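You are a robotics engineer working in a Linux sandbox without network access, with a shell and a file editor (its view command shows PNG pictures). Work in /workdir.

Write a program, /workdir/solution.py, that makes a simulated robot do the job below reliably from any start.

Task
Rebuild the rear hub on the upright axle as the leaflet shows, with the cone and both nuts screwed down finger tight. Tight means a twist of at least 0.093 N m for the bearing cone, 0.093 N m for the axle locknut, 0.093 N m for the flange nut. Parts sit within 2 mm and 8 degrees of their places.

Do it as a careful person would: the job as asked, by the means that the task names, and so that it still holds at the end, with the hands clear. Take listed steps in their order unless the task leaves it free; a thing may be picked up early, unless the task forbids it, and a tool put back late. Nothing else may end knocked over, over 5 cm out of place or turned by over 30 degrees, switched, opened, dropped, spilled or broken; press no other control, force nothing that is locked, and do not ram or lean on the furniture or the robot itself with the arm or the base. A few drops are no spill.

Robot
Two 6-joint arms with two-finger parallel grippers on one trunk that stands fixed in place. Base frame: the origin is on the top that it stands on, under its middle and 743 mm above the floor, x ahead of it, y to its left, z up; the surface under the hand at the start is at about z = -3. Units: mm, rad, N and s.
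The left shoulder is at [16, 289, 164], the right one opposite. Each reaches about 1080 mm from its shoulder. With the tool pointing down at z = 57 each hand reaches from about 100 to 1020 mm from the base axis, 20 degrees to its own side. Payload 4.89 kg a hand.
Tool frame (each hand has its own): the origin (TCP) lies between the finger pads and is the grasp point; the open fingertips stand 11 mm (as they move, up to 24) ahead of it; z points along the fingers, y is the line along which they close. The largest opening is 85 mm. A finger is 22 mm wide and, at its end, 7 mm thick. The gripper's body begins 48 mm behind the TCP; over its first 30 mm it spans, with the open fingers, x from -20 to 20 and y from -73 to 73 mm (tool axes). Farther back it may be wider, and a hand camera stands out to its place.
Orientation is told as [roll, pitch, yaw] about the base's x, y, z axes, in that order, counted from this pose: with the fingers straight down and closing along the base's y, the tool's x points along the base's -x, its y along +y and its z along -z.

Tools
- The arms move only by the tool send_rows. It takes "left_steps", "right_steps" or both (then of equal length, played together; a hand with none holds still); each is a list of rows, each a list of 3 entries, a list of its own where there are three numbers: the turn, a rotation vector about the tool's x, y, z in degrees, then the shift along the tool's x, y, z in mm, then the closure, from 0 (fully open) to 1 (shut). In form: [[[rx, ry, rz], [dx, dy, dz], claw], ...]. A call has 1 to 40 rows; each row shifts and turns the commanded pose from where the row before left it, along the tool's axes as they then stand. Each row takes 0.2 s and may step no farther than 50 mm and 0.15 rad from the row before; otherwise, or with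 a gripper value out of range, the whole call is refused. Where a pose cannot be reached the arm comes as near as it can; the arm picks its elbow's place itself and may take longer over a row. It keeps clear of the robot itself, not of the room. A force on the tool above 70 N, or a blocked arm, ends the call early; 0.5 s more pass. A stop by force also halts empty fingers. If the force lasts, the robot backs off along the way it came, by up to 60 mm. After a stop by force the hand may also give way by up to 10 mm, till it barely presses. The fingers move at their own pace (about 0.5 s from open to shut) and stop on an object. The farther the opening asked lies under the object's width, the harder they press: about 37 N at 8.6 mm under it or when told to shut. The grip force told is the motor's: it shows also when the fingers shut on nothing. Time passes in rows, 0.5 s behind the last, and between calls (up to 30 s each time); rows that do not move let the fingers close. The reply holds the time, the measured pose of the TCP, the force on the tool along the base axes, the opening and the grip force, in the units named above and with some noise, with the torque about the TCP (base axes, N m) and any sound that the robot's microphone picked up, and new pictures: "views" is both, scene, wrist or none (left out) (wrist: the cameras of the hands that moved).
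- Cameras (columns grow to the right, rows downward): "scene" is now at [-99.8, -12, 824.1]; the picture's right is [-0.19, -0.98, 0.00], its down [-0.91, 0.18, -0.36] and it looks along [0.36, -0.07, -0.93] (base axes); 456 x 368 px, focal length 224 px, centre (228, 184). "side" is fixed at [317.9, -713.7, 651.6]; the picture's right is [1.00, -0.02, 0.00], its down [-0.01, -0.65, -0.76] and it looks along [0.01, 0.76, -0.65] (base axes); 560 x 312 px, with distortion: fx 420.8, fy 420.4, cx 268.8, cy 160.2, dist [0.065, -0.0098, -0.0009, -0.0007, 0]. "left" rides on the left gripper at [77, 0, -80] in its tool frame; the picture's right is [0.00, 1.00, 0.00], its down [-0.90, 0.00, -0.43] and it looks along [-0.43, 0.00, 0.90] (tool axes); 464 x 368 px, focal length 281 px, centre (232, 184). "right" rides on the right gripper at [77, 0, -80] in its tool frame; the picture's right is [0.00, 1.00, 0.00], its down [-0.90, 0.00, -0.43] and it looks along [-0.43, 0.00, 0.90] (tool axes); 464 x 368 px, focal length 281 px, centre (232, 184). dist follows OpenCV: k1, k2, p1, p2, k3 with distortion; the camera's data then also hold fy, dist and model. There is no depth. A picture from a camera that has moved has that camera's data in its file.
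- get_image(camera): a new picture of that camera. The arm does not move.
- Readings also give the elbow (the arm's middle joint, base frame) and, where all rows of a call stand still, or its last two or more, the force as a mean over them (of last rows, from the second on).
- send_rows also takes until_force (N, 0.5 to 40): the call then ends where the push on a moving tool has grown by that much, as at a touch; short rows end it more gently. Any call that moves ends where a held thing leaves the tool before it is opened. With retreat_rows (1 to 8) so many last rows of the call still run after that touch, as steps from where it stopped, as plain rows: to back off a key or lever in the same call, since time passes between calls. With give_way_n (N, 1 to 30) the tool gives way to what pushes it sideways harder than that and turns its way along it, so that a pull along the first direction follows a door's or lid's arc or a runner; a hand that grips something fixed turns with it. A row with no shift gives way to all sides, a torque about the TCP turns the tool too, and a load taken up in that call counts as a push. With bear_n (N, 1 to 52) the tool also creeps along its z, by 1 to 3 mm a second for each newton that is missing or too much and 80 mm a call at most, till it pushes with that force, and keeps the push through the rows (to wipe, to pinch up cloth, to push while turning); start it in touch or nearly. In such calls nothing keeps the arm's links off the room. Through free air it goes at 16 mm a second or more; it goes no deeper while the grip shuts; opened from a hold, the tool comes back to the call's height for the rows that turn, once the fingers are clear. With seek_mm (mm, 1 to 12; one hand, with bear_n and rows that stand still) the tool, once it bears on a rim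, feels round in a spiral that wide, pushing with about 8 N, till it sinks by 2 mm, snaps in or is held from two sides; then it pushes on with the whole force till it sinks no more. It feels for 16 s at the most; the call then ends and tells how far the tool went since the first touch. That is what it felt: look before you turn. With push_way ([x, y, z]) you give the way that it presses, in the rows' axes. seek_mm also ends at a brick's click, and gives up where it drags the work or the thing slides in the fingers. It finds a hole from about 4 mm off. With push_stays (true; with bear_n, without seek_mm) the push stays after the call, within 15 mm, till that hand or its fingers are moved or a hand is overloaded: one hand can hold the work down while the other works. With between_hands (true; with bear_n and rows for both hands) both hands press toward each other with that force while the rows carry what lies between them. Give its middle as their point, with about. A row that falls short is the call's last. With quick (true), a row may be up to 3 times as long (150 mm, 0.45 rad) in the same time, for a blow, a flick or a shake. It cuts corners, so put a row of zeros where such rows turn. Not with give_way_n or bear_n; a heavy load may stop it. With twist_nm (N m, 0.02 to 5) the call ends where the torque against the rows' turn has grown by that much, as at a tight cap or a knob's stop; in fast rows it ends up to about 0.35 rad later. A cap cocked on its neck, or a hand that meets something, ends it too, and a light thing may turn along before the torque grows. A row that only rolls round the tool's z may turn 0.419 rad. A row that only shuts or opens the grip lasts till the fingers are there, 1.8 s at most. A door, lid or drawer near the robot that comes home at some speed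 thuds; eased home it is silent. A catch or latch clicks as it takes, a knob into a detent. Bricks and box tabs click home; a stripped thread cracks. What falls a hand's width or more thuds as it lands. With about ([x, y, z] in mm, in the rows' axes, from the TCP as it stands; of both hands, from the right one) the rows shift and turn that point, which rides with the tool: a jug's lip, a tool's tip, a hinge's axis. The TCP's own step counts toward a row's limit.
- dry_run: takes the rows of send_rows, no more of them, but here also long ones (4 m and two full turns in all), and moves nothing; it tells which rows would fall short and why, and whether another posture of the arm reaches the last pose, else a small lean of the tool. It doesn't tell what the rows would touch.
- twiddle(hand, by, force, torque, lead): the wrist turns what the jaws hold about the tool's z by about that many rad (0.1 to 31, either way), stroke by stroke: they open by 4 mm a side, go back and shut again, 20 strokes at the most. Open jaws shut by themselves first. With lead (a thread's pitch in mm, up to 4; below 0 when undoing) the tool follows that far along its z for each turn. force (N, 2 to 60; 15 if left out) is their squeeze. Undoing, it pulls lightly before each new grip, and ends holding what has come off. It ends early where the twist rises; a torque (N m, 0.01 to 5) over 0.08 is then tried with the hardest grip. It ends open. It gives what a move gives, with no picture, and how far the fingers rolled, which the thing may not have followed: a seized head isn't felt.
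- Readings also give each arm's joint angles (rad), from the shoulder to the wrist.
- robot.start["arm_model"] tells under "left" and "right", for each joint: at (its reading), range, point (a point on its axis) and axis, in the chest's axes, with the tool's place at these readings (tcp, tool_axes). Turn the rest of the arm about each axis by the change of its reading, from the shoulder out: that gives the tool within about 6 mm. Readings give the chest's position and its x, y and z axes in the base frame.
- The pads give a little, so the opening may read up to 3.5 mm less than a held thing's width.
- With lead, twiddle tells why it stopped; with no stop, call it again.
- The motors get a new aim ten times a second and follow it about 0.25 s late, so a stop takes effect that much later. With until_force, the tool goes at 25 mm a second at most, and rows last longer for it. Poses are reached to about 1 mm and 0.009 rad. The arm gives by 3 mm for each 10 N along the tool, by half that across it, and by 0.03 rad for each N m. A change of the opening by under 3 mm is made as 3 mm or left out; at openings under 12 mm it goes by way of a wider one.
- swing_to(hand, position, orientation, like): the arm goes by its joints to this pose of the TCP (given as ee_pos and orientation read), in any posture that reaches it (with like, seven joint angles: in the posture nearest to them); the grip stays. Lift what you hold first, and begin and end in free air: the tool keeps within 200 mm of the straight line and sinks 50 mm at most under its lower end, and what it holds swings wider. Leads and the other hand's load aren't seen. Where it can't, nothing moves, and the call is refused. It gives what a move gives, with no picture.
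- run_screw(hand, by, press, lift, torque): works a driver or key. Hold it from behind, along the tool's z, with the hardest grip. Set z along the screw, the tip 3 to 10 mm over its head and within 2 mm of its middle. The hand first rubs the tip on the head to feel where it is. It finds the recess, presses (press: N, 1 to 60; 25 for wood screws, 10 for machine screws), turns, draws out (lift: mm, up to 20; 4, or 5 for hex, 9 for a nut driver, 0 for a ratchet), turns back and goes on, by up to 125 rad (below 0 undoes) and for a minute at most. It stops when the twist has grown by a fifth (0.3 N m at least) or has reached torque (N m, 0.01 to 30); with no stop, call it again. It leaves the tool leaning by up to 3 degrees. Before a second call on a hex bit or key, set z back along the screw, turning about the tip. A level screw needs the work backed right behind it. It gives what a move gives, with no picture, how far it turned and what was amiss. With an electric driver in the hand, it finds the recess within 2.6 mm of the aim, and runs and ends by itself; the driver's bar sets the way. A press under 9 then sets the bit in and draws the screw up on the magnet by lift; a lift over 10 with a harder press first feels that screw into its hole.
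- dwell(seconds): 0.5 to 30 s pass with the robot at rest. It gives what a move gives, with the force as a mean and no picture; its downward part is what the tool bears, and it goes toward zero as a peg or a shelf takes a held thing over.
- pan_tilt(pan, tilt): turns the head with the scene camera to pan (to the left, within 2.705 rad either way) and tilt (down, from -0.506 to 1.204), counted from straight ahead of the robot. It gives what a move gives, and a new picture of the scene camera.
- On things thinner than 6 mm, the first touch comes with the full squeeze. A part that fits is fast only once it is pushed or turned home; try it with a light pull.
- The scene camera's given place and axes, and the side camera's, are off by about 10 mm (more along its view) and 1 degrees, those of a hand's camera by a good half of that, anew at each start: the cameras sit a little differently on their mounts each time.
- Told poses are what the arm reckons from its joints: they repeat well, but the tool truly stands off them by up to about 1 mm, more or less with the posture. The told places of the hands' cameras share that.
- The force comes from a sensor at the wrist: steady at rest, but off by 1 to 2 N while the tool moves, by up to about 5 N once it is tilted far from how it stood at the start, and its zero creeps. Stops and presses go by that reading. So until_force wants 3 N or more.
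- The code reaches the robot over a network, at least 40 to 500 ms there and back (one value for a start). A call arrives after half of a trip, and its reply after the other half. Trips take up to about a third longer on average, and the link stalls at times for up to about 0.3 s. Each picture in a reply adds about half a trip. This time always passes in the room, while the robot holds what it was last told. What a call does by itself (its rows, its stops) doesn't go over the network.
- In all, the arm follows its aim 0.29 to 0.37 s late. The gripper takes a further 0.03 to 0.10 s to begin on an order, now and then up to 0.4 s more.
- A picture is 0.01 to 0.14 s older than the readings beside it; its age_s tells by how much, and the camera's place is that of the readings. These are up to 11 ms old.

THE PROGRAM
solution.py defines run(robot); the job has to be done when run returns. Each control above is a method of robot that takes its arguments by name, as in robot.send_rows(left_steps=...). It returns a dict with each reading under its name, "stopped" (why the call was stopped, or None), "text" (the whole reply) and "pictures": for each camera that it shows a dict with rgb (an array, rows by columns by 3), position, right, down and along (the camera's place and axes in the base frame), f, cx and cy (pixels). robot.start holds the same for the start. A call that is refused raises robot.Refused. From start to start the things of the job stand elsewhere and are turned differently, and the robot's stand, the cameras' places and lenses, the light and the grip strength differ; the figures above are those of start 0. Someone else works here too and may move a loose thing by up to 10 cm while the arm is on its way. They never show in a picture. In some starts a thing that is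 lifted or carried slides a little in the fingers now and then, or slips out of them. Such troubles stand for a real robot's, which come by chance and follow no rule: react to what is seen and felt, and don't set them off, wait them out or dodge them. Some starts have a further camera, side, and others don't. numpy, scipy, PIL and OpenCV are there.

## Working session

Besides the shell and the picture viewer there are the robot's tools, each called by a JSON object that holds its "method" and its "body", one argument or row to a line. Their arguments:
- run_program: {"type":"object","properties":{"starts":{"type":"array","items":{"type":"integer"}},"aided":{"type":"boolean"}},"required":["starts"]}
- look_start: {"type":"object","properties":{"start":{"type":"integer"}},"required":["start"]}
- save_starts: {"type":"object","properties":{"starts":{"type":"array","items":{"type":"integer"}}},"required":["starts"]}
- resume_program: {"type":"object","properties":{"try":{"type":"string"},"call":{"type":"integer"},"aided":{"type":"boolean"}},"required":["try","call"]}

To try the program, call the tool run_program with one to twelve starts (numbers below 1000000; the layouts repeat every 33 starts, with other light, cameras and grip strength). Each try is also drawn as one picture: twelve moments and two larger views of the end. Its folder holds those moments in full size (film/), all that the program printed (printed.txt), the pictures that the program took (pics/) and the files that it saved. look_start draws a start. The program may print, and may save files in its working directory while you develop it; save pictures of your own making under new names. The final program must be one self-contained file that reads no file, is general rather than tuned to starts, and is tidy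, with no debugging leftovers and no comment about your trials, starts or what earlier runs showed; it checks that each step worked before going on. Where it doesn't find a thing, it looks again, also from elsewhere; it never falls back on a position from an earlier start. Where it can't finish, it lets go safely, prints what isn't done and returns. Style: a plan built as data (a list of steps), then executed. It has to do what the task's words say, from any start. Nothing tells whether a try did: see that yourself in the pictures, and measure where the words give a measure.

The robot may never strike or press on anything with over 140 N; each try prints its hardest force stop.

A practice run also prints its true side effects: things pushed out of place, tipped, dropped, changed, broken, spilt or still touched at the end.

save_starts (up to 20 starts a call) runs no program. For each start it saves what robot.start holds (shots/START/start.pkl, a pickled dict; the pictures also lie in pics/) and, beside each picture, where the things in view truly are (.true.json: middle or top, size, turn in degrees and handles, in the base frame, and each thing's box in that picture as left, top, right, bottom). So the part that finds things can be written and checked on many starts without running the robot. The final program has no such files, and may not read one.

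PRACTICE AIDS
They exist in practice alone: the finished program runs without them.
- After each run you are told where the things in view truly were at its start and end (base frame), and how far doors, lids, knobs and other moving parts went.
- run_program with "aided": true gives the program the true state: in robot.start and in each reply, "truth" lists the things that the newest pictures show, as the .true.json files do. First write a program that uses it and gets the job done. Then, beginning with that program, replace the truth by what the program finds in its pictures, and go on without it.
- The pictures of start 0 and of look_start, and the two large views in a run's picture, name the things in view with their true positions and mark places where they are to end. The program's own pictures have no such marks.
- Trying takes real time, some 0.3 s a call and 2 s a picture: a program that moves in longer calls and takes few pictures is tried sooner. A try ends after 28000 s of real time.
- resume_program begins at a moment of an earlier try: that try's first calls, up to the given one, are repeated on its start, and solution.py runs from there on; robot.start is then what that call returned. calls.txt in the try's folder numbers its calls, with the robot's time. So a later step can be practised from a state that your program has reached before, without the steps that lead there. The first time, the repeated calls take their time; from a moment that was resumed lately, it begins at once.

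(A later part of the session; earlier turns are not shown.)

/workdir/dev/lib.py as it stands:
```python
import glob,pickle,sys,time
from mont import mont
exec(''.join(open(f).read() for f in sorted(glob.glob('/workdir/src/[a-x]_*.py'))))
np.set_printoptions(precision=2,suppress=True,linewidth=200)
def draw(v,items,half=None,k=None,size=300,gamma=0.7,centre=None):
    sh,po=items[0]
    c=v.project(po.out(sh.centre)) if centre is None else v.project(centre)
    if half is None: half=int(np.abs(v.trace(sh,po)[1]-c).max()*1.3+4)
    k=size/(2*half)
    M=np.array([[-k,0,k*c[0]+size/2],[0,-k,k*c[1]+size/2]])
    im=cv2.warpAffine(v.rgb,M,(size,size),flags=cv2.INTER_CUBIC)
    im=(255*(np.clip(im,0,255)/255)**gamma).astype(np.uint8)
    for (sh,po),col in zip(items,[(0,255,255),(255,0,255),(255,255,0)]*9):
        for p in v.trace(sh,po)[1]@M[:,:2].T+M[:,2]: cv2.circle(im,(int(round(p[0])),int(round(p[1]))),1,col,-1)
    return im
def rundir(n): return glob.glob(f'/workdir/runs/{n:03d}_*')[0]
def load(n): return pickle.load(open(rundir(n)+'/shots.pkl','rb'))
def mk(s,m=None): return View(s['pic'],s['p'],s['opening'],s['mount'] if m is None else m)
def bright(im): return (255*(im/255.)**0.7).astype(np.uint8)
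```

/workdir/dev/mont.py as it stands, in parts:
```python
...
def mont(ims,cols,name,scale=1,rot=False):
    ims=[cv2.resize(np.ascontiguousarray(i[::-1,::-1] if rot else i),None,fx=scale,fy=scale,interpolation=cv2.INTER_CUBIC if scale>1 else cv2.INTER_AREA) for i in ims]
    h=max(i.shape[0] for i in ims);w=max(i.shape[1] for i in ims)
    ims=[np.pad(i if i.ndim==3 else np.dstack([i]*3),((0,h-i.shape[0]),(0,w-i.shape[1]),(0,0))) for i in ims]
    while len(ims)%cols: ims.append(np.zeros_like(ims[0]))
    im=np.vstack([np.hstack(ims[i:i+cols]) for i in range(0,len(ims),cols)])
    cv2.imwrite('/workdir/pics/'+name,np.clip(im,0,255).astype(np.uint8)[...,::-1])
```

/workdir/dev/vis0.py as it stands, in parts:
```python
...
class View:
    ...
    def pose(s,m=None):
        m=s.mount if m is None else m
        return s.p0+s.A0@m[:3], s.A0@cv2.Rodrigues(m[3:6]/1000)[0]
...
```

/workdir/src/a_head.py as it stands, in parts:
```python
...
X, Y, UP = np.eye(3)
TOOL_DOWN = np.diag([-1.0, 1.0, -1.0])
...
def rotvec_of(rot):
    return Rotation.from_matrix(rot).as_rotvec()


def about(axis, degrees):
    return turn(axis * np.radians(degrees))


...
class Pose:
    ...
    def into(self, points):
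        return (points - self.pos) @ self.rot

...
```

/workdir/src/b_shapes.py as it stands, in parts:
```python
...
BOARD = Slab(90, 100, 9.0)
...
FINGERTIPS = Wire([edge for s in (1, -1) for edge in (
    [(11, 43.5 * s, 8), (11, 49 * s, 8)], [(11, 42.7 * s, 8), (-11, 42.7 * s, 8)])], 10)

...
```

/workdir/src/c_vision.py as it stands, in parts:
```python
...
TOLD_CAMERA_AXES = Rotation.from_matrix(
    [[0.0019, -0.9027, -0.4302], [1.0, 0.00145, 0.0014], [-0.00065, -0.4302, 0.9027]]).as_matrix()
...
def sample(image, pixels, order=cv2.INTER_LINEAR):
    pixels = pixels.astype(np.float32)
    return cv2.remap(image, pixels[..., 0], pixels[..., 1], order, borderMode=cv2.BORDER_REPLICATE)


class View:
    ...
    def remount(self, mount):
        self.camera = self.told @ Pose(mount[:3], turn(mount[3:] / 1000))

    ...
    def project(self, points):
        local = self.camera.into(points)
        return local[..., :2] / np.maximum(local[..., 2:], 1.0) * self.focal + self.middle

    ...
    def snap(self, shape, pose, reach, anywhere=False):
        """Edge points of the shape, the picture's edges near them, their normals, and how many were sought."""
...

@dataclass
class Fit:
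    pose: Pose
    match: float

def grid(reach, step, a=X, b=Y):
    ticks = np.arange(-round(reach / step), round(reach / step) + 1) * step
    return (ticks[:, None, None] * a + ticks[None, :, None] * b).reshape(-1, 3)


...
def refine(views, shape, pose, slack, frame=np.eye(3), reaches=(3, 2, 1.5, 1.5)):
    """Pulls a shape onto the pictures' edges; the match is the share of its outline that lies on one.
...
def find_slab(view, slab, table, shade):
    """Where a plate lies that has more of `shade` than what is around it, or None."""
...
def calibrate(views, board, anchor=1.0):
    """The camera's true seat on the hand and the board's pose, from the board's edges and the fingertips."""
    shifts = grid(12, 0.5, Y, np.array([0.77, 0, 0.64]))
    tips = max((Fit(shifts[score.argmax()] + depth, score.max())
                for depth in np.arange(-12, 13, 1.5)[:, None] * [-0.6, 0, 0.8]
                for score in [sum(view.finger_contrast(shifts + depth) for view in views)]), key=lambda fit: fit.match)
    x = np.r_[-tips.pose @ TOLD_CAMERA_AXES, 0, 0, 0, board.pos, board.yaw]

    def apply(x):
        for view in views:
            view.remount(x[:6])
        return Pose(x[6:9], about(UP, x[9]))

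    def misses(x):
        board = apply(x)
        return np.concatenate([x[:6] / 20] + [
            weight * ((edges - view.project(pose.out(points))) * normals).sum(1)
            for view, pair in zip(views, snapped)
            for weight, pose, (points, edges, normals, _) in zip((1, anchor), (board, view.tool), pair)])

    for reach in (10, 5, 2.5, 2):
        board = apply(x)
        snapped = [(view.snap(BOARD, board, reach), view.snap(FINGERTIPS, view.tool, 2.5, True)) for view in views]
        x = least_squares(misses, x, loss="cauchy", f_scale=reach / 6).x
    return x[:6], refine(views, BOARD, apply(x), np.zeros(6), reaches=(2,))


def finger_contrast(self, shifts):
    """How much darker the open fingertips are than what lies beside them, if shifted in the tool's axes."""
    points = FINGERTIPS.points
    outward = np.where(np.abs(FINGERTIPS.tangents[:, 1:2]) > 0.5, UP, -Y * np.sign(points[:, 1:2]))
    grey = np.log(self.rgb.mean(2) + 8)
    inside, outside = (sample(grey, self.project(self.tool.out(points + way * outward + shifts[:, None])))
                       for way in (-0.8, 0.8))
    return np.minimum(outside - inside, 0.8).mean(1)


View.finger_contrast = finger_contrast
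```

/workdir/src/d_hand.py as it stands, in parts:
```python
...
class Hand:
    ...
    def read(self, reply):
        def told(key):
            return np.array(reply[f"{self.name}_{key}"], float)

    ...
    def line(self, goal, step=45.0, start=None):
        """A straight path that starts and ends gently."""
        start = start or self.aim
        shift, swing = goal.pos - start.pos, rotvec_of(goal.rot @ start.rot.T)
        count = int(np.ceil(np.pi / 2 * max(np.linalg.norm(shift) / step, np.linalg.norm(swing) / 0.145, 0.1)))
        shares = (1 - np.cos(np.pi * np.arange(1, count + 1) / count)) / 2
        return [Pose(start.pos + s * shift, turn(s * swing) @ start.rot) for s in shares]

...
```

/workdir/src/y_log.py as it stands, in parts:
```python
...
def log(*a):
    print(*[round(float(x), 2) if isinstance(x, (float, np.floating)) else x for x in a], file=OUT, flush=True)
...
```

View /workdir/start0/pics/000_side.png

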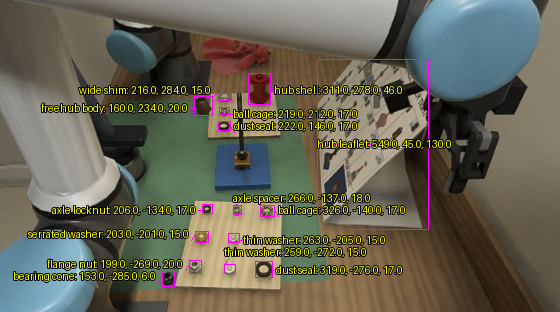

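```bash
cd /workdir && ls runs/009_start5 runs/009_start5/film; cat tab.py; cat dev/mont.py; python3 - <<'E'
import json
t=json.load(open('shots/0/pics/000_side.true.json')) if __import__('os').path.exists('shots/0/pics/000_side.true.json') else None
import glob
print(glob.glob('shots/0/*'),glob.glob('shots/0/pics/*'))
print(json.dumps(t)[:6000])
E
```

```text
runs/009_start5:
calls.txt
film
film.png
log.txt
pics
printed.txt
shots.pkl
solution.py

runs/009_start5/film:
00_0s.png
01_24s.png
02_53s.png
03_73s.png
04_93s.png
05_114s.png
06_142s.png
07_169s.png
08_200s.png
09_236s.png
10_294s.png
11_336s.png
import json,pickle,os
import numpy as np
for s in range(40):
    t=json.load(open(f'shots/{s}/pics/000_scene.true.json'))['things']
    d=pickle.load(open(f'shots/{s}/start.pkl','rb'))
    print(s, list(d['pictures']), d['left_ee_pos'], d['right_ee_pos'], d['chest position'], len(t))
    for x in t:
        if x['name'] in('hub shell','freehub body','bearing cone','hub leaflet','axle locknut','club jersey') or x.get('tilt',0)!=0:
            print('    ',x['name'],x['centre'],x.get('size'),x.get('yaw'),x.get('tilt'),x.get('foot_top_z'))
import pickle,sys,numpy as np,cv2
def mont(ims,cols,name,scale=1,rot=False):
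    ims=[cv2.resize(np.ascontiguousarray(i[::-1,::-1] if rot else i),None,fx=scale,fy=scale,interpolation=cv2.INTER_CUBIC if scale>1 else cv2.INTER_AREA) for i in ims]
    h=max(i.shape[0] for i in ims);w=max(i.shape[1] for i in ims)
    ims=[np.pad(i if i.ndim==3 else np.dstack([i]*3),((0,h-i.shape[0]),(0,w-i.shape[1]),(0,0))) for i in ims]
    while len(ims)%cols: ims.append(np.zeros_like(ims[0]))
    im=np.vstack([np.hstack(ims[i:i+cols]) for i in range(0,len(ims),cols)])
    cv2.imwrite('/workdir/pics/'+name,np.clip(im,0,255).astype(np.uint8)[...,::-1])
['shots/0/start.pkl', 'shots/0/pics'] ['shots/0/pics/000_scene.png', 'shots/0/pics/000_left.json', 'shots/0/pics/000_left.png', 'shots/0/pics/000_side.true.json', 'shots/0/pics/000_scene.json', 'shots/0/pics/000_scene.true.json', 'shots/0/pics/000_right.true.json', 'shots/0/pics/000_right.png', 'shots/0/pics/000_left.true.json', 'shots/0/pics/000_side.json', 'shots/0/pics/000_right.json', 'shots/0/pics/000_side.png']
{"time_s": 0.0, "things": [{"name": "hub shell", "centre": [311.0, 278.0, 46.0], "size": [57.0, 57.0, 80.0], "yaw": -88.0, "tilt": 0, "foot_top_z": [6.0, 86.0], "box": [248, 73, 270, 104]}, {"name": "freehub body", "centre": [160.0, 234.0, 20.0], "size": [36.0, 36.0, 36.0], "yaw": -156.0, "tilt": 17, "foot_top_z": [-4.0, 44.0], "box": [194, 96, 212, 115]}, {"name": "wide shim", "centre": [216.0, 284.0, 15.0], "size": [37.0, 37.0, 2.0], "yaw": -88.0, "tilt": 0, "foot_top_z": [14.0, 16.0], "box": [217, 93, 231, 100]}, {"name": "ball cage", "centre": [219.0, 212.0, 17.0], "size": [26.0, 26.0, 6.0], "yaw": -88.0, "tilt": 0, "foot_top_z": [14.0, 21.0], "box": [219, 107, 229, 114]}, {"name": "dust seal", "centre": [222.0, 146.0, 17.0], "size": [29.0, 29.0, 5.0], "yaw": -88.0, "tilt": 0, "foot_top_z": [14.0, 19.0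], "box": [218, 121, 230, 130]}, {"name": "ball cage", "centre": [326.0, -140.0, 17.0], "size": [26.0, 26.0, 6.0], "yaw": -93.0, "tilt": 0, "foot_top_z": [14.0, 21.0], "box": [260, 205, 274, 216]}, {"name": "dust seal", "centre": [319.0, -276.0, 17.0], "size": [29.0, 29.0, 5.0], "yaw": -93.0, "tilt": 0, "foot_top_z": [14.0, 19.0], "box": [255, 261, 272, 277]}, {"name": "axle spacer", "centre": [266.0, -137.0, 18.0], "size": [15.0, 15.0, 8.0], "yaw": -93.0, "tilt": 0, "foot_top_z": [14.0, 22.0], "box": [233, 205, 241, 214]}, {"name": "thin washer", "centre": [263.0, -205.0, 15.0], "size": [17.0, 17.0, 2.0], "yaw": -93.0, "tilt": 0, "foot_top_z": [14.0, 16.0], "box": [228, 233, 239, 242]}, {"name": "thin washer", "centre": [259.0, -272.0, 15.0], "size": [17.0, 17.0, 2.0], "yaw": -93.0, "tilt": 0, "foot_top_z": [14.0, 16.0], "box": [224, 264, 235, 273]}, {"name": "serrated washer", "centre": [203.0, -201.0, 15.0], "size": [23.0, 23.0, 2.0], "yaw": -93.0, "tilt": 0, "foot_top_z": [14.0, 17.0], "box": [195, 231, 208, 242]}, {"name": "bearing cone", "centre": [153.0, -285.0, 6.0], "size": [19.0, 19.0, 18.0], "yaw": 117.0, "tilt": 0, "foot_top_z": [-3.0, 15.0], "box": [162, 271, 174, 286]}, {"name": "axle locknut", "centre": [206.0, -134.0, 17.0], "size": [20.0, 17.0, 6.0], "yaw": -93.0, "tilt": 0, "foot_top_z": [14.0, 20.0], "box": [202, 204, 212, 213]}, {"name": "flange nut", "centre": [199.0, -269.0, 20.0], "size": [20.0, 20.0, 11.0], "yaw": -93.0, "tilt": 0, "foot_top_z": [14.0, 25.0], "box": [189, 260, 201, 273]}, {"name": "hub leaflet", "centre": [549.0, 45.0, 130.0], "size": [420.0, 193.0, 265.0], "yaw": -94.0, "tilt": 0, "foot_top_z": [-3.0, 263.0], "box": [317, 59, 428, 229]}, {"name": "club jersey", "centre": [408.0, -478.0, 33.0], "corners": [[297.0, -415.0, 1.0], [384.0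, -579.0, 3.0], [513.0, -537.0, 4.0], [443.0, -392.0, 7.0]], "top_z": 125.0, "own_corners": [[327.0, -477.0, -1.0], [402.0, -455.0, -1.0], [428.0, -576.0, -2.0], [344.0, -408.0, 0.0]], "lies_open": 0.17, "neck": [502.0, -527.0, -1.0]}]}
```

View /workdir/runs/009_start5/film.png

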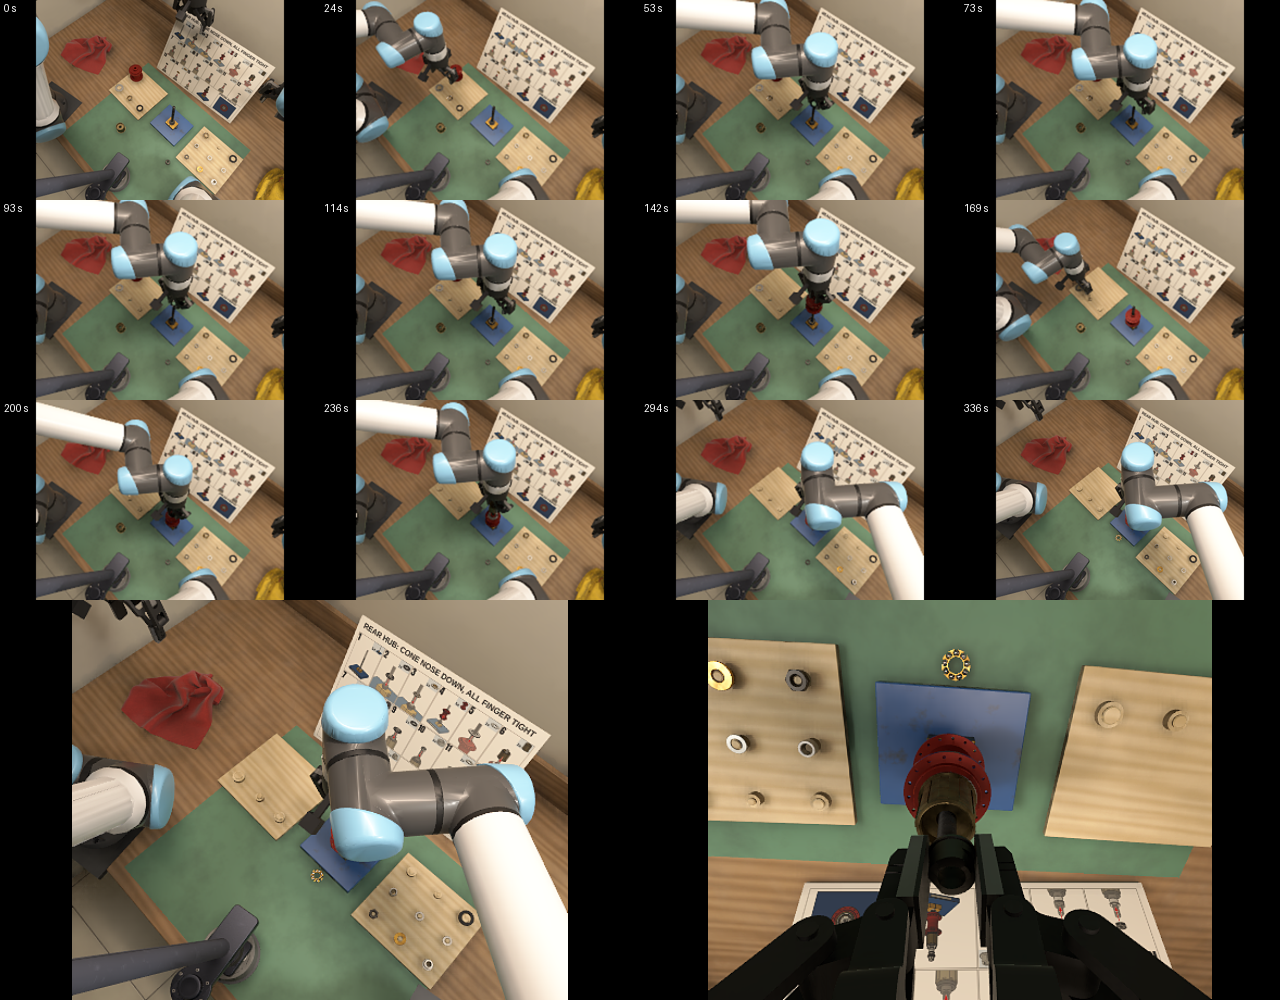

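```bash
cd /workdir && cut -c1-200 runs/009_start5/log.txt | tail -90
```

```text
err [-0.45  0.3  -4.86]
   # 103 l 227.3 [295.7 -58.8 244.4] F [-0.3 -0.2 -1. ] Tz 0.02 o 34.5 22.5
err [ 0.25 -0.5  -3.16]
   # 104 l 228.5 [296.3 -59.5 243. ] F [ 0.6 -0.1 -1. ] Tz 0.01 o 34.5 21.9
err [-0.35  0.2  -1.76]
   # 105 l 229.7 [296.3 -59.4 243. ] F [ 0.2  0.1 -0.9] Tz 0.01 o 34.5 21.6
   # 106 l 232.4 [295.9 -59.4 236.5] F [-0.4 -0.4 -1.4] Tz 0.01 o 34.5 22.0
enter None [0.05 0.1  4.74]
   # 107 l 234.6 [295.6 -59.8 225.7] F [ 0.2  0.1 -1.2] Tz 0.0 o 34.5 21.3 stopped in row 8 (left hand): the force on the tool changed by as much as was asked; the commanded pose now lies on the row's
down stopped in row 8 (left hand): the force on the tool changed by as much as was asked; the commanded pose now lies on the row's line, as far along as the tool got [ 0.35  0.5  15.54]
   # 108 l 235.7 [295.5 -59.8 225.8] F [-0.1 -0.2 -1. ] Tz 0.0 o 34.5 21.5
   # 109 l 237.2 [295.5 -59.8 225.7] F [0.2 0.  0.1] Tz 0.0 o 46.0 0.0
   # 110 l 238.6 [295.5 -59.8 225.7] F [ 0.2 -0.3  0. ] Tz 0.01 o 46.0 0.1
   # 111 l 240.0 [296.6 -59.2 243.8] F [-0.1  0.  -0.2] Tz -0.01 o 85.2 0.0
hub shell [ 0.57 -1.52 94.34] 0 -104.0 [ 54.34 134.34]
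freehub body [  1.57  -1.52 144.34] 0 71.0 [126.34 162.34]
wide shim [  1.57  -1.52 125.34] 0 -103.0 [124.34 126.34]
ball cage [ 0.57 -0.52 58.34] 14 -101.0 [51.34 65.34]
dust seal [ 1.57  1.48 51.34] 14 -96.0 [45.34 58.34]
axle stand [  0.57  -0.52 101.34] 0 -100.0 [  0.34 201.34]
   # 112 l 245.0 [331.  399.  350.5] F [ 0.9 -0.5 -0.2] Tz 0.02 o 85.2 0.1
   # 113 r 248.2 [ 230.6 -149.7  330.3] F [-0.4 -0.4  0.3] Tz 0.0 o 85.2 0.0
   # 114 r 253.1 [ 273.5 -270.6  240.1] F [-0.3  0.1 -0.4] Tz 0.01 o 85.2 0.0
   # 115 r 257.2 [ 273.4 -270.5  240.4] F [-0.1  0.1  0. ] Tz 0.01 o 85.2 0.1
   # 116 r 261.2 [ 273.6 -271.5  239.8] F [-0.4 -0.3  0.3] Tz 0.01 o 85.2 0.2
   # 117 r 265.3 [ 243.4 -301.1  160.4] F [-0.2  0.2  0.2] Tz 0.01 o 85.2 0.2
mount [  2.98 -29.07  68.25   8.34   7.3   23.17] [ 266.77 -261.34  -68.65] -9.17 0.99
mount [  3.86  -2.1  -14.33  -7.53  19.78 -42.06] [ 271.07 -268.82   -2.68] -5.47 0.46
   # 118 r 269.7 [ 243.3 -300.9  260.9] F [-0.5  0.2 -0.2] Tz -0.01 o 85.2 0.2
   # 119 r 272.4 [290.1 -88.1 234.4] F [-0.4 -0.6  0.1] Tz 0.0 o 85.2 0.0
   # 120 r 274.3 [290.8 -28.3 234.3] F [-0.3 -0.2  0. ] Tz -0.01 o 85.2 0.1
axle [288.93 -56.79 202.49] 0.29 plate [288.74 -58.19   4.32]
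===== cage
   # 121 r 277.0 [ 337.6 -206.9  259.9] F [-0.8  0.3  0.1] Tz 0.0 o 85.2 0.0
   # 122 r 279.6 [ 336.2 -227.4   62. ] F [-0.4 -0.4 -0.1] Tz 0.01 o 85.2 0.1
   # 123 r 281.2 [ 340.1 -187.8   61.6] F [-0.5 -0.7 -0.2] Tz 0.01 o 85.2 0.1
part [2.29 4.39 0.01] 0.33
   # 124 r 282.8 [ 340.3 -202.6   43.4] F [-0.2  0.   0. ] Tz 0.01 o 40.0 0.0
   # 125 r 284.6 [ 341.  -203.1   30.5] F [-0.2  0.1  1. ] Tz 0.01 o 40.0 0.1 stopped in row 5 (right hand): the force on the tool changed by as much as was asked; the commanded pose now lies on the r
feel stopped in row 5 (right hand): the force on the tool changed by as much as was asked; the commanded pose now lies on the row's line, as far along as the tool got
   # 126 r 286.0 [ 341.3 -203.1   31.9] F [-1.3 -0.3  2.8] Tz 0.01 o 25.2 21.4
held [ 1.79  0.48 26.58]
   # 127 r 287.8 [ 339.2 -202.7   46.8] F [-0.4 -0.6  0. ] Tz -0.03 o 25.2 21.4
   # 128 r 289.4 [ 338.9 -202.5   86.7] F [ 0.   0.2 -0.3] Tz -0.02 o 25.2 21.7
in hand [ 1.94  0.26 26.58] 0.22
   # 129 r 293.1 [289.8 -56.3 247.5] F [ 0.2  0.1 -0.3] Tz 0.0 o 25.2 20.9
in hand [ 2.24  0.45 26.58] 0.23
axle again [-0.48  0.07  0.  ] 0.32
   # 130 r 294.3 [289.8 -56.6 223.7] F [-0.6 -0.4  0.1] Tz 0.02 o 25.2 21.0
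   # 131 r 295.5 [291.1 -56.8 222.7] F [-0.7 -0.1  0. ] Tz 0.01 o 25.2 21.3
err [-0.39 -0.17 -5.32]
   # 132 r 296.7 [291.2 -57.  220.7] F [-0.2 -0.4  0.2] Tz 0.03 o 25.2 21.1
err [-0.49  0.03 -3.32]
   # 133 r 297.9 [290.3 -57.3 218.7] F [-0.6 -0.3  0. ] Tz 0.03 o 25.2 21.7
err [ 0.41  0.33 -1.32]
   # 134 r 299.1 [290.3 -57.3 218.7] F [-0.5 -0.1 -0.2] Tz 0.03 o 25.2 21.3
   # 135 r 301.4 [290.4 -57.1 216. ] F [-0.7  0.1  0.7] Tz 0.02 o 25.2 20.6 stopped in row 8 (right hand): the force on the tool changed by as much as was asked; the commanded pose now lies on the row
enter stopped in row 8 (right hand): the force on the tool changed by as much as was asked; the commanded pose now lies on the row's line, as far along as the tool got [0.31 0.13 1.38]
   # 136 r 302.5 [290.4 -57.1 216. ] F [-0.3  0.   0.2] Tz 0.02 o 25.2 20.7
   # 137 r 304.0 [290.4 -57.1 216. ] F [-0.4 -0.1  0.3] Tz 0.02 o 36.5 0.1 heard: thud
   # 138 r 305.4 [290.4 -57.1 216. ] F [-0.5  0.   0.3] Tz 0.02 o 36.5 0.0
   # 139 r 306.8 [289.2 -56.7 235.7] F [-0.4  0.  -0.3] Tz -0.01 o 85.2 0.2
===== cone
   # 140 r 309.0 [ 159.7 -132.6  259.7] F [0.  0.1 0.1] Tz 0.01 o 85.2 0.0
   # 141 r 311.9 [ 158.2 -152.6   55.8] F [-0.7 -0.2  0. ] Tz 0.01 o 85.2 0.2
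   # 142 r 313.6 [ 162.  -112.6   56. ] F [-0.2 -0.3  0.1] Tz 0.0 o 85.2 0.1
part [ 2.29  4.96 -0.  ] 0.29
   # 143 r 315.1 [ 162.7 -127.6   38.5] F [-0.5  0.3  0.3] Tz 0.01 o 31.2 0.0
   # 144 r 316.7 [ 162.7 -127.5   22.9] F [-0.1 -0.1  0.2] Tz 0.02 o 31.2 0.1
feel None
   # 145 r 318.1 [ 162.7 -127.4   23.4] F [-0.3  0.2  1.5] Tz 0.01 o 19.2 21.4
held [ 0.34 -0.68 35.09]
   # 146 r 320.1 [ 162.4 -127.9   42.1] F [-0.6  0.  -0.7] Tz -0.01 o 19.2 22.0
   # 147 r 321.6 [ 162.1 -127.7   82.5] F [-0.3 -0.2 -0.6] Tz -0.02 o 19.2 21.6
in hand [-1.1   0.74 35.09] 0.23
   # 148 r 325.5 [289.1 -57.  256.1] F [-1.  -0.2 -0.6] Tz -0.01 o 19.2 21.6
in hand [ 0.24  0.55 35.09] 0.13
axle again [-0.63 -0.11  0.  ] 0.28
   # 149 r 326.8 [289.  -56.5 233.5] F [-0.5  0.1  0.2] Tz 0.0 o 19.2 21.9
   # 150 r 328.0 [289.1 -56.4 230.4] F [-0.4 -0.3 -0.3] Tz 0.01 o 19.2 21.7
err [ 0.17 -0.43 -4.51]
   # 151 r 329.2 [289.4 -56.6 229.3] F [-0.3  0.3 -0.1] Tz 0.01 o 19.2 22.2
err [-0.13 -0.23 -3.41]
   # 152 r 330.4 [289.3 -56.6 227.1] F [-0.3 -0.5 -0.5] Tz 0.01 o 19.2 21.7
err [-0.03 -0.23 -1.21]
   # 153 r 331.6 [289.3 -56.6 227.2] F [-0.4 -0.6 -0.4] Tz 0.01 o 19.2 21.9
   # 154 r 334.2 [288.7 -56.6 223. ] F [-1.1  0.1  0.4] Tz 0.01 o 19.2 22.0 stopped in row 9 (right hand): the force on the tool changed by as much as was asked; the commanded pose now lies on the row
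enter stopped in row 9 (right hand): the force on the tool changed by as much as was asked; the commanded pose now lies on the row's line, as far along as the tool got [ 0.64 -0.23  2.89]
   # 155 r 335.4 [288.8 -56.8 223.2] F [-2.4  1.3  1.3] Tz 0.02 o 19.2 21.9
STATE [3.858649017806872, -2.1006270058627776, -14.3259555396968, -7.53396508237753, 19.782359332819226, -42.05759472724063] [288.930353057956, -56.79427536659563, 130.8024524284584] [271.069400267265
```

```bash
cd /workdir/dev && cat > t3.py <<'E'
from lib import *
def calib0(views,board):
    x=np.r_[np.zeros(6),board.pos,board.yaw]
    def apply(x):
        for v in views: v.remount(x[:6])
        return Pose(x[6:9],about(UP,x[9]))
    def misses(x):
        b=apply(x)
        return np.concatenate([x[:6]/20]+[((e-v.project(b.out(p)))*n).sum(1) for v,(p,e,n,_) in zip(views,sn)])
    for reach in (10,5,2.5,2):
        b=apply(x); sn=[v.snap(BOARD,b,reach) for v in views]
        x=least_squares(misses,x,loss='cauchy',f_scale=reach/6).x
    return x[:6],refine(views,BOARD,apply(x),np.zeros(6),reaches=(2,))
ims=[];acc=[];acc2=[]
for st in (0,7,22,26,27):
    S=pickle.load(open(f'/workdir/runs/010_start{st}/shots.pkl','rb'))
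    for hn in('left','right'):
        s=[x for x in S if x['hand']==hn]
        V=[mk(x,np.zeros(6)) for x in s if x['tag'] in('over','roll','lean')]
        F=[x for x in s if x['tag']=='fing']
        if not F: continue
        b=find_slab(V[0],BOARD,-5,paleness).pose
        m,f=calib0(V,b); print(st,hn,m,f.pose.pos,f.match)
        v=mk(F[0],m)
        # re-render from the nominal camera via plane z=11
        xs,ys=np.meshgrid(np.arange(20,-25,-0.1),np.arange(-60,60,0.1),indexing='ij')
        P=v.tool.out(np.dstack([xs,ys,np.full_like(xs,11)]))
        im=sample(v.rgb,v.project(P),cv2.INTER_CUBIC)
        im=im/np.percentile(im,80)*200
        acc.append(im)
        ims.append(np.hstack([im[:,:260],im[:,-260:]]))
m=np.mean(acc,0); ims.append(np.hstack([m[:,:260],m[:,-260:]]))
out=[]
for i in ims:
    i=bright(np.clip(i,0,255)).copy()
    for x in (11,0,-11): cv2.line(i,(0,200-x*10),(520,200-x*10),(0,255,255),1)
    for y in (175,345): cv2.line(i,(y,0),(y,450),(0,255,255),1)
    out.append(i)
mont(out,3,'f1.png',0.9)
E
python3 t3.py
```

```text
0 left [ 3.83 -1.78  6.16  2.58 -1.52  7.6 ] [268.94 216.48   5.52] 0.8629330027494159
0 right [ 1.45  2.84  0.43  1.03 -0.09 -4.15] [ 262.35 -204.62    5.23] 0.984423285301522
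7 left [  6.45  -2.03  -1.42   1.4   -0.03 -15.54] [349.76 231.08   7.14] 0.8213774179936341
7 right [ -5.32   0.81 -10.84   4.68   4.15  -6.48] [ 284.83 -176.55    6.62] 0.9857856872418785
22 left [  7.54  -3.38  12.19   6.43  -0.68 -14.02] [292.96 209.97   0.33] 0.859831533014124
22 right [ 1.08  0.38  3.15  6.88  0.83 -0.44] [ 259.06 -216.55    0.05] 0.9869368466692202
26 left [ 1.6   4.04 -3.37 -4.51  0.34  0.56] [287.26 102.61   1.11] 0.8891022771548435
27 left [ -1.54  -0.4    6.14  -1.41 -10.03   0.44] [319.64 145.95  -0.15] 0.8790401856244439
```

View /workdir/pics/f1.png

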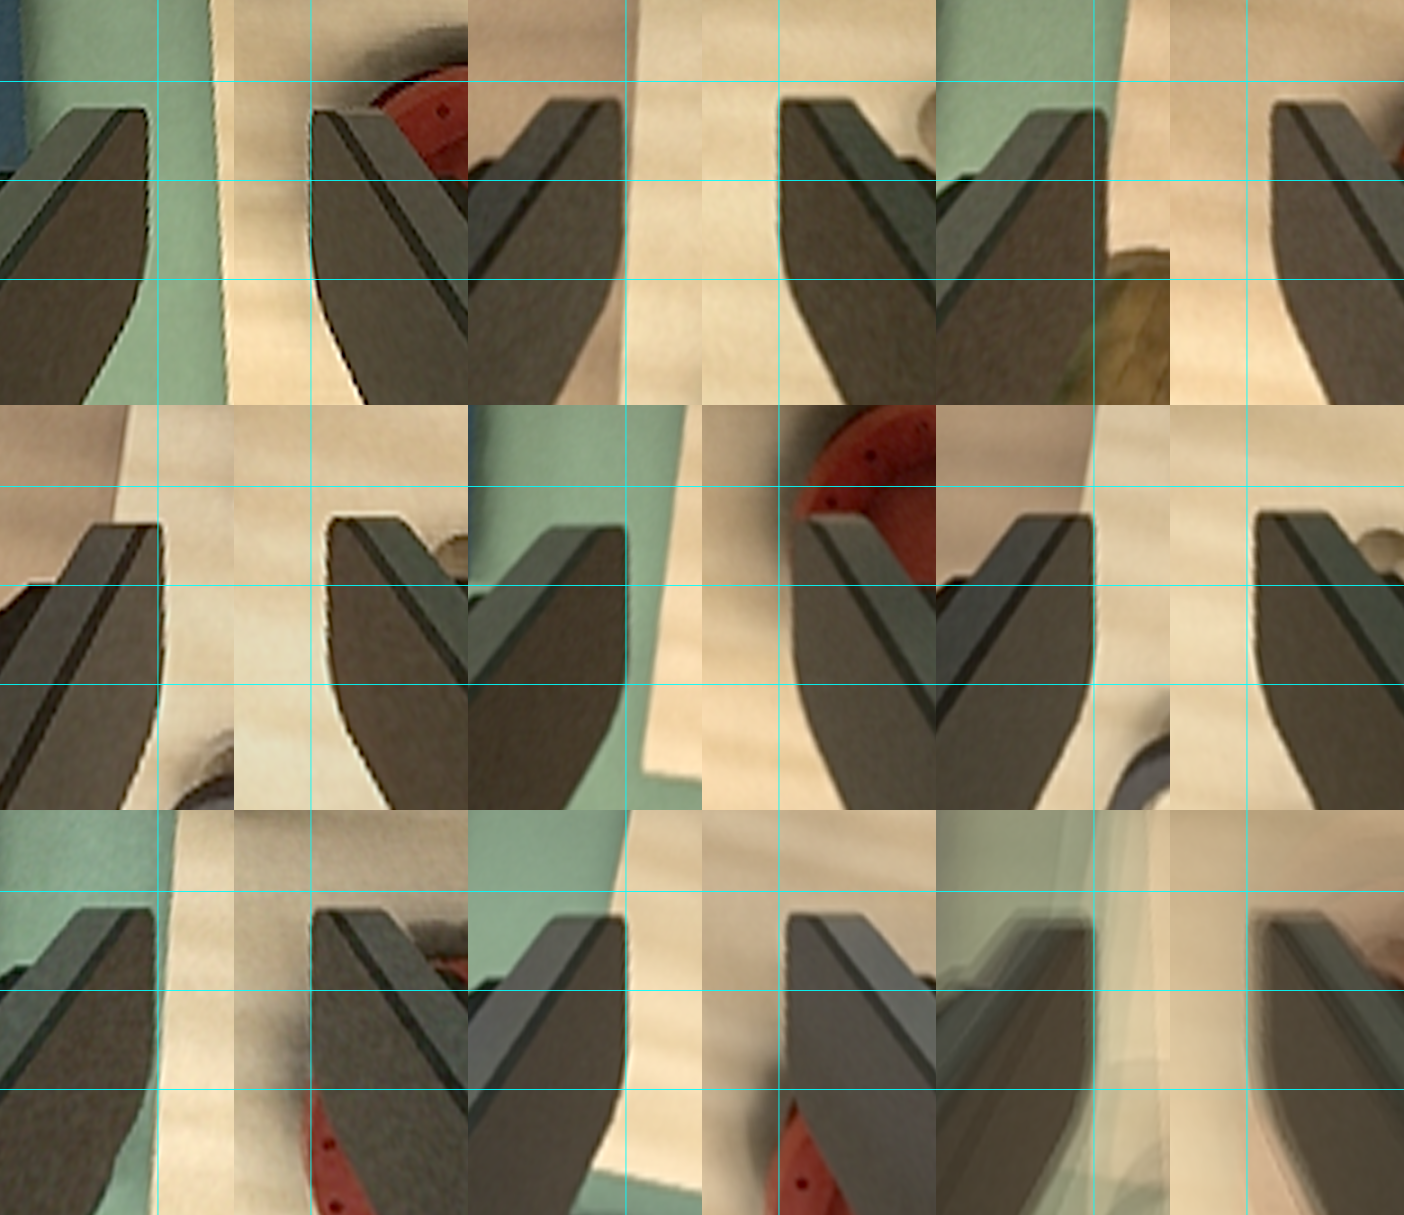

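```bash
cd /workdir && python3 - <<'E'
import re
s=open('src/b_shapes.py').read()
s=s.replace("[(11, 43.5 * s, 8), (11, 49 * s, 8)], [(11, 42.7 * s, 8), (-11, 42.7 * s, 8)]","[(8, 44 * s, 11), (8, 50 * s, 11)], [(7, 42.8 * s, 11), (-6, 42.8 * s, 11)]")
open('src/b_shapes.py','w').write(s)
s=open('src/c_vision.py').read()
i=s.index("def finger_contrast(self"); 
body=s[i:s.index("View.finger_contrast")]
s=s[:i].rstrip()+"\n\n\n"
meth=''.join('    '+l if l.strip() else l for l in body.rstrip().splitlines(True))+"\n"
s=s.replace("\n\n@dataclass\nclass Fit:","\n"+meth+"\n\n@dataclass\nclass Fit:")
s=s.replace("grid(12, 0.5, Y, np.array([0.77, 0, 0.64]))","grid(16, 0.6, Y, np.array([0.77, 0, 0.64]))").replace("np.arange(-12, 13, 1.5)","np.arange(-27, 28, 1.5)")
open('src/c_vision.py','w').write(s)
E
cd dev && cat > t4.py <<'E'
from lib import *
ims=[]
for st in (0,7,22,26,27):
    S=pickle.load(open(f'/workdir/runs/010_start{st}/shots.pkl','rb'))
    L=open(f'/workdir/runs/010_start{st}/log.txt').read().split('\n')
    touch=[float(L[i-1].split('[')[1].split(']')[0].split()[2]) for i,l in enumerate(L) if l.startswith('touch')]
    fz=[l.split()[2] for l in L if l.startswith('touch')]
    for k,hn in enumerate(('left','right')):
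        s=[x for x in S if x['hand']==hn]
        V=[mk(x,np.zeros(6)) for x in s if x['tag'] in('over','roll')]
        if not V: continue
        b=find_slab(V[0],BOARD,-5,paleness).pose
        t=time.time();m,f=calibrate(V,b,2); print(st,hn,m,f.pose.pos,round(f.match,2),(round(touch[k]-f.pose.pos[2],2),fz[k]) if k<len(touch) else '',round(time.time()-t,1))
        for v in V:
            g=refine([v],BOARD,f.pose,[9,9,9,0,0,3]); h=refine([v],FINGERTIPS,v.tool,[0]*6)
            p,e,n,c=v.snap(FINGERTIPS,v.tool,2,True); r=((e-v.project(v.tool.out(p)))*n).sum(1)
            print('     ',g.pose.pos-f.pose.pos,round(g.pose.yaw-f.pose.yaw,2),len(p),np.abs(r).mean().round(2))
E
python3 t4.py
```

```text
0 left [ 4.21 -1.88  6.5   2.64 -1.97  4.86] [268.93 216.47   5.1 ] 0.86 (np.float64(24.7), '0.6') 3.5
      [ 0.33  0.07 -0.48] -0.01 39 0.16
      [-0.06  0.04 -0.01] -0.03 40 0.39
      [ 0.08  0.01 -0.01] 0.01 40 0.25
      [-0.09 -0.06  0.11] 0.01 39 0.35
0 right [ 1.79  4.33  0.09  4.45 -0.93 -4.38] [ 262.34 -204.61    5.71] 0.98 (np.float64(23.89), '0.5') 2.7
      [-0.26 -0.18 -0.14] -0.0 38 0.31
      [ 0.08  0.02 -0.16] 0.01 39 0.27
      [ 0.16 -0.05  0.  ] -0.0 40 0.28
      [-0.08  0.08  0.15] -0.01 38 0.49
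7 left [ 3.87 -0.78 -0.36  5.96  5.78 -8.3 ] [349.78 231.18   6.21] 0.82 (np.float64(24.59), '0.1') 2.8
      [ 0.29  0.31 -0.31] -0.07 36 0.39
      [ 0.01 -0.03 -0.33] 0.01 40 0.51
      [-0.16 -0.61 -0.02] 0.01 40 0.29
      [0.04 0.02 0.25] -0.01 37 0.74
7 right [ -6.35   0.83 -10.3    5.46   5.89  -1.36] [ 284.81 -176.53    5.94] 0.99 (np.float64(24.86), '0.8') 2.8
      [ 0.24  0.05 -0.68] -0.01 40 0.18
      [-0.05  0.   -0.22] 0.02 40 0.56
      [ 0.04 -0.07  0.07] -0.02 38 0.09
      [-0.02 -0.03  0.32] 0.02 39 0.44
22 left [  6.55  -3.95  12.68   5.43   1.33 -10.15] [292.99 210.02  -0.28] 0.86 (np.float64(24.28), '1.1') 2.7
      [0.28 0.05 0.2 ] -0.03 39 0.19
      [-0.06  0.12 -0.2 ] -0.03 40 1.14
      [ 0.02 -0.11 -0.16] 0.01 40 0.22
      [-0.09 -0.06  0.13] -0.0 38 0.24
22 right [ 0.54 -0.06  3.28  5.8   1.82  1.83] [ 259.08 -216.54   -0.16] 0.99  2.7
      [ 0.07 -0.03 -0.45] -0.01 40 0.12
      [-0.02 -0.07  0.04] 0.01 39 0.5
      [-0.07  0.08  0.1 ] -0.0 40 0.25
      [ 0.11 -0.03  0.02] 0.01 39 0.68
26 left [ 1.98  4.81 -3.34 -2.45 -0.13 -2.1 ] [287.29 102.68   1.26] 0.88 (np.float64(24.34), '0.8') 2.6
      [-0.03 -0.41 -0.83] -0.03 40 0.7
      [ 0.06  0.01 -0.09] 0.0 40 0.29
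      [0.08 0.07 0.02] 0.02 39 0.41
      [-0.07  0.04  0.23] 0.02 38 0.49
26 right [ 0.8   1.12  0.69  1.9  -3.73  2.59] [ 262.03 -309.08    1.55] 0.97  2.5
      [-0.4   0.25 -0.21] 0.03 37 0.18
      [-0.04 -0.05 -0.1 ] -0.02 40 0.48
      [ 0.13 -0.14  0.22] -0.0 39 0.21
      [ 0.03 -0.01  0.38] 0.02 38 0.24
27 left [-1.89  0.54  6.26  1.1  -9.53  2.4 ] [319.6  145.92  -0.17] 0.88 (np.float64(24.47), '-0.3') 2.5
      [-0.    0.03 -0.25] -0.12 40 0.24
      [-0.05 -0.03  0.16] -0.1 39 0.55
      [0.06 0.02 0.07] -0.08 40 0.31
      [-0.01 -0.   -0.05] 0.26 37 0.4
27 right [ 3.46  5.47  3.03 -7.55 10.57  1.8 ] [ 220.88 -252.25    0.14] 0.99  2.4
      [-0.06  0.01  0.1 ] 0.03 40 0.18
      [-0.06  0.01  0.23] -0.02 38 0.44
      [ 0.13  0.05 -0.21] 0.02 40 0.26
      [-0.02 -0.03 -0.09] -0.01 37 0.15
```

```bash
cd /workdir/dev && cat > t5.py <<'E'
from lib import *
for st in (0,7,22):
    S=pickle.load(open(f'/workdir/runs/010_start{st}/shots.pkl','rb'))
    for s in S:
        v=mk(s,np.zeros(6)); print(st,s['hand'],s['tag'],v.tool.into(v.told.pos),s['opening'],s['pic'].get('age_s'))
print({k:v for k,v in s['pic'].items() if k!='rgb'})
E
python3 t5.py
```

```text
0 left over [ 75.29  -1.14 -79.01] 85.0 0.04
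0 left roll [ 75.22  -1.43 -78.97] 85.0 0.04
0 left roll [ 75.28  -1.29 -79.  ] 85.0 0.021
0 left roll [ 75.57  -0.98 -79.15] 85.0 0.015
0 left lean [ 75.42  -1.14 -79.24] 85.0 0.039
0 left lean [ 74.92  -1.16 -78.91] 85.0 0.022
0 left fing [ 75.35  -1.34 -78.93] 85.0 0.044
0 left fing [ 75.39  -1.34 -78.9 ] 30.0 0.031
0 right over [ 77.49  -0.57 -80.81] 85.0 0.028
0 right roll [ 77.22  -0.92 -80.58] 85.0 0.024
0 right roll [ 77.37  -0.91 -80.74] 85.0 0.029
0 right roll [ 77.37  -0.55 -80.81] 85.0 0.033
0 right lean [ 77.58  -0.7  -80.88] 85.0 0.027
0 right lean [ 77.23  -0.82 -80.88] 85.0 0.023
0 right fing [ 77.14  -0.77 -80.66] 85.0 0.044
0 right fing [ 77.17  -0.76 -80.63] 30.4 0.021
7 left over [ 75.18  -0.32 -79.02] 85.1 0.028
7 left roll [ 75.51  -0.38 -79.  ] 85.1 0.028
7 left roll [ 75.41  -0.67 -79.2 ] 85.1 0.029
7 left roll [ 74.78  -0.43 -79.45] 85.1 0.053
7 left lean [ 75.1   -0.66 -79.11] 85.1 0.031
7 left lean [ 75.22  -0.78 -79.29] 85.1 0.028
7 left fing [ 75.09  -0.35 -79.12] 85.1 0.054
7 left fing [ 75.01  -0.35 -79.1 ] 30.4 0.034
7 right over [ 77.17  -0.17 -80.82] 85.1 0.044
7 right roll [ 77.65  -0.37 -80.9 ] 85.1 0.05
7 right roll [ 77.27  -0.17 -81.04] 85.1 0.031
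7 right roll [ 77.01  -0.22 -81.15] 85.1 0.055
7 right lean [ 77.36  -0.26 -81.15] 85.1 0.027
7 right lean [ 77.23  -0.51 -80.88] 85.1 0.053
7 right fing [ 76.75   0.08 -81.06] 85.1 0.045
7 right fing [ 76.78   0.08 -81.02] 29.9 0.031
22 left over [ 75.11  -0.94 -79.18] 85.3 0.021
22 left roll [ 75.59  -0.72 -78.9 ] 85.3 0.026
22 left roll [ 75.12  -0.86 -78.98] 85.3 0.03
22 left roll [ 75.06  -0.94 -79.16] 85.3 0.044
22 left lean [ 75.27  -0.99 -78.76] 85.3 0.048
22 left lean [ 75.15  -0.91 -79.08] 85.3 0.037
22 left fing [ 74.85  -0.88 -79.05] 85.3 0.034
22 left fing [ 74.85  -0.88 -79.05] 30.4 0.02
22 right over [ 76.91  -0.4  -80.88] 85.3 0.03
22 right roll [ 77.46  -0.35 -81.07] 85.3 0.048
22 right roll [ 76.92  -0.38 -81.17] 85.3 0.052
22 right roll [ 76.93  -0.86 -80.97] 85.3 0.056
22 right lean [ 77.24  -0.24 -80.9 ] 85.3 0.026
22 right lean [ 77.26  -0.15 -80.8 ] 85.3 0.029
22 right fing [ 77.38  -0.37 -80.81] 85.3 0.057
22 right fing [ 77.39  -0.37 -80.8 ] 30.0 0.032
{'position': array([ 146.5, -245. ,  151.1]), 'right': array([-0.,  1.,  0.]), 'down': array([0.9 , 0.  , 0.43]), 'along': array([ 0.43,  0.  , -0.9 ]), 'f': 280.9, 'cx': 232.0, 'cy': 184.0, 'age_s': 0.032}
```

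```bash
cd /workdir/dev && cat > t6.py <<'E'
from lib import *
np.set_printoptions(precision=4)
for st in range(0,14):
    d=pickle.load(open(f'/workdir/shots/{st}/start.pkl','rb'))
    for h in ('left','right'):
        p=d['pictures'][h]; R=Rotation.from_euler('xyz',d[h+'_orientation']).as_matrix()@TOOL_DOWN
        A=np.array([p[k] for k in('right','down','along')]).T
        print(st,h,np.array(d[h+'_orientation']),((p['position']-d[h+'_ee_pos'])@R).round(2),(rotvec_of(TOLD_CAMERA_AXES.T@R.T@A)*1000).round(1),p['right'],p['f'])
E
python3 t6.py
```

```text
0 left [ 0.    -0.001  0.002] [ 75.52  -0.85 -79.18] [ 0.6 -3.1  4.2] [ 0.0012  1.     -0.0003] 280.9
0 right [0.    0.    0.002] [ 77.3    0.15 -80.6 ] [-0.3 -2.8  4.7] [0.0015 1.     0.0002] 280.9
1 left [-0.002 -0.002  0.   ] [ 75.34  -1.06 -79.25] [ 0.8 -0.3  0.8] [-0.0011  1.     -0.0013] 280.9
1 right [0. 0. 0.] [ 77.3  -0.5 -80.6] [-1.  -1.1  0.7] [-0.0008  1.     -0.    ] 280.9
2 left [-0.002  0.002  0.   ] [ 75.36  -1.06 -78.95] [-1.4 -0.1  0.5] [-0.0015  1.     -0.0012] 280.9
2 right [ 0.     0.    -0.002] [ 77.6   -0.56 -80.6 ] [-0.7  0.2 -0.6] [-0.0005  1.      0.0006] 280.9
3 left [0. 0. 0.] [ 75.2  -0.7 -79.1] [ 0.3 -2.5  0.5] [-0.0004  1.     -0.0015] 280.9
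3 right [0. 0. 0.] [ 77.2  -0.2 -80.8] [-0.3 -1.8  0.8] [-0.0004  1.     -0.0006] 280.9
4 left [ 0.    -0.002  0.   ] [ 75.34  -0.9  -79.05] [ 0.8 -0.2  0.4] [-0.0014  1.      0.0006] 280.9
4 right [0.    0.002 0.   ] [ 77.36  -0.6  -80.75] [-0.7  0.5 -0. ] [-0.0022  1.      0.0011] 280.9
5 left [0.002 0.002 0.   ] [ 75.26  -0.84 -78.95] [-1.4 -2.5  0.1] [-0.0007  1.      0.0004] 280.9
5 right [-0.002  0.    -0.003] [ 77.4   -0.29 -80.9 ] [-0.6 -0.5  0.8] [ 0.002   1.     -0.0014] 280.9
6 left [0. 0. 0.] [ 75.3  -0.8 -79.3] [ 0.2 -1.5  2.2] [0.0007 1.     0.0002] 280.9
6 right [ 0.002  0.    -0.002] [ 77.3   -0.39 -80.8 ] [ 0.9 -2.1  1.1] [0.002  1.     0.0012] 280.9
7 left [0. 0. 0.] [ 75.4  -0.8 -79. ] [-1.1  2.1  0.4] [-0.0024  1.      0.0027] 280.9
7 right [ 0.     0.    -0.002] [ 77.4   -0.35 -81.  ] [-0.8  2.7 -0.6] [-0.0016  1.      0.0028] 280.9
8 left [0.002 0.    0.002] [ 75.4   -0.49 -78.9 ] [-1.2 -1.9  2.4] [-0.001  1.     0.002] 280.9
8 right [ 0.    -0.002  0.   ] [ 77.14  -0.6  -80.95] [-0.1 -0.1  2.3] [0.0002 1.     0.0015] 280.9
9 left [-0.002  0.    -0.002] [ 75.2   -1.01 -79.2 ] [ 0.   0.9 -0.2] [-0.0004  1.     -0.0007] 280.9
9 right [ 0.     0.    -0.002] [ 77.3   -0.55 -81.  ] [ 0.8 -0.2 -0.6] [-0.0004  1.      0.0002] 280.9
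10 left [ 0.    -0.002  0.   ] [ 75.44  -1.1  -79.05] [ 0.5 -1.6  1.3] [-0.0001  1.     -0.0002] 280.9
10 right [ 0.    -0.002  0.   ] [ 77.34  -0.4  -81.05] [ 0.3 -1.5  3. ] [0.0014 1.     0.0006] 280.9
11 left [0. 0. 0.] [ 75.1  -0.5 -78.9] [-0.5 -1.5  2.3] [0.0008 1.     0.0002] 280.9
11 right [ 0.    -0.002  0.   ] [ 77.04  -0.3  -80.85] [-0.4 -1.6  2.3] [0.0008 1.     0.0002] 280.9
12 left [0. 0. 0.] [ 75.3  -0.7 -78.7] [-1.  -0.8  1.1] [-0.0006  1.      0.0004] 280.9
12 right [0.    0.002 0.   ] [ 77.36  -0.3  -80.65] [-1.6 -0.1  0.5] [-0.0014  1.      0.0008] 280.9
13 left [0. 0. 0.] [ 75.4  -0.7 -79.4] [-1.  -2.6  3.3] [ 0.0022  1.     -0.0003] 280.9
13 right [0. 0. 0.] [ 77.4  -0.5 -80.7] [-0.5 -2.   3.4] [0.002  1.     0.0004] 280.9
```

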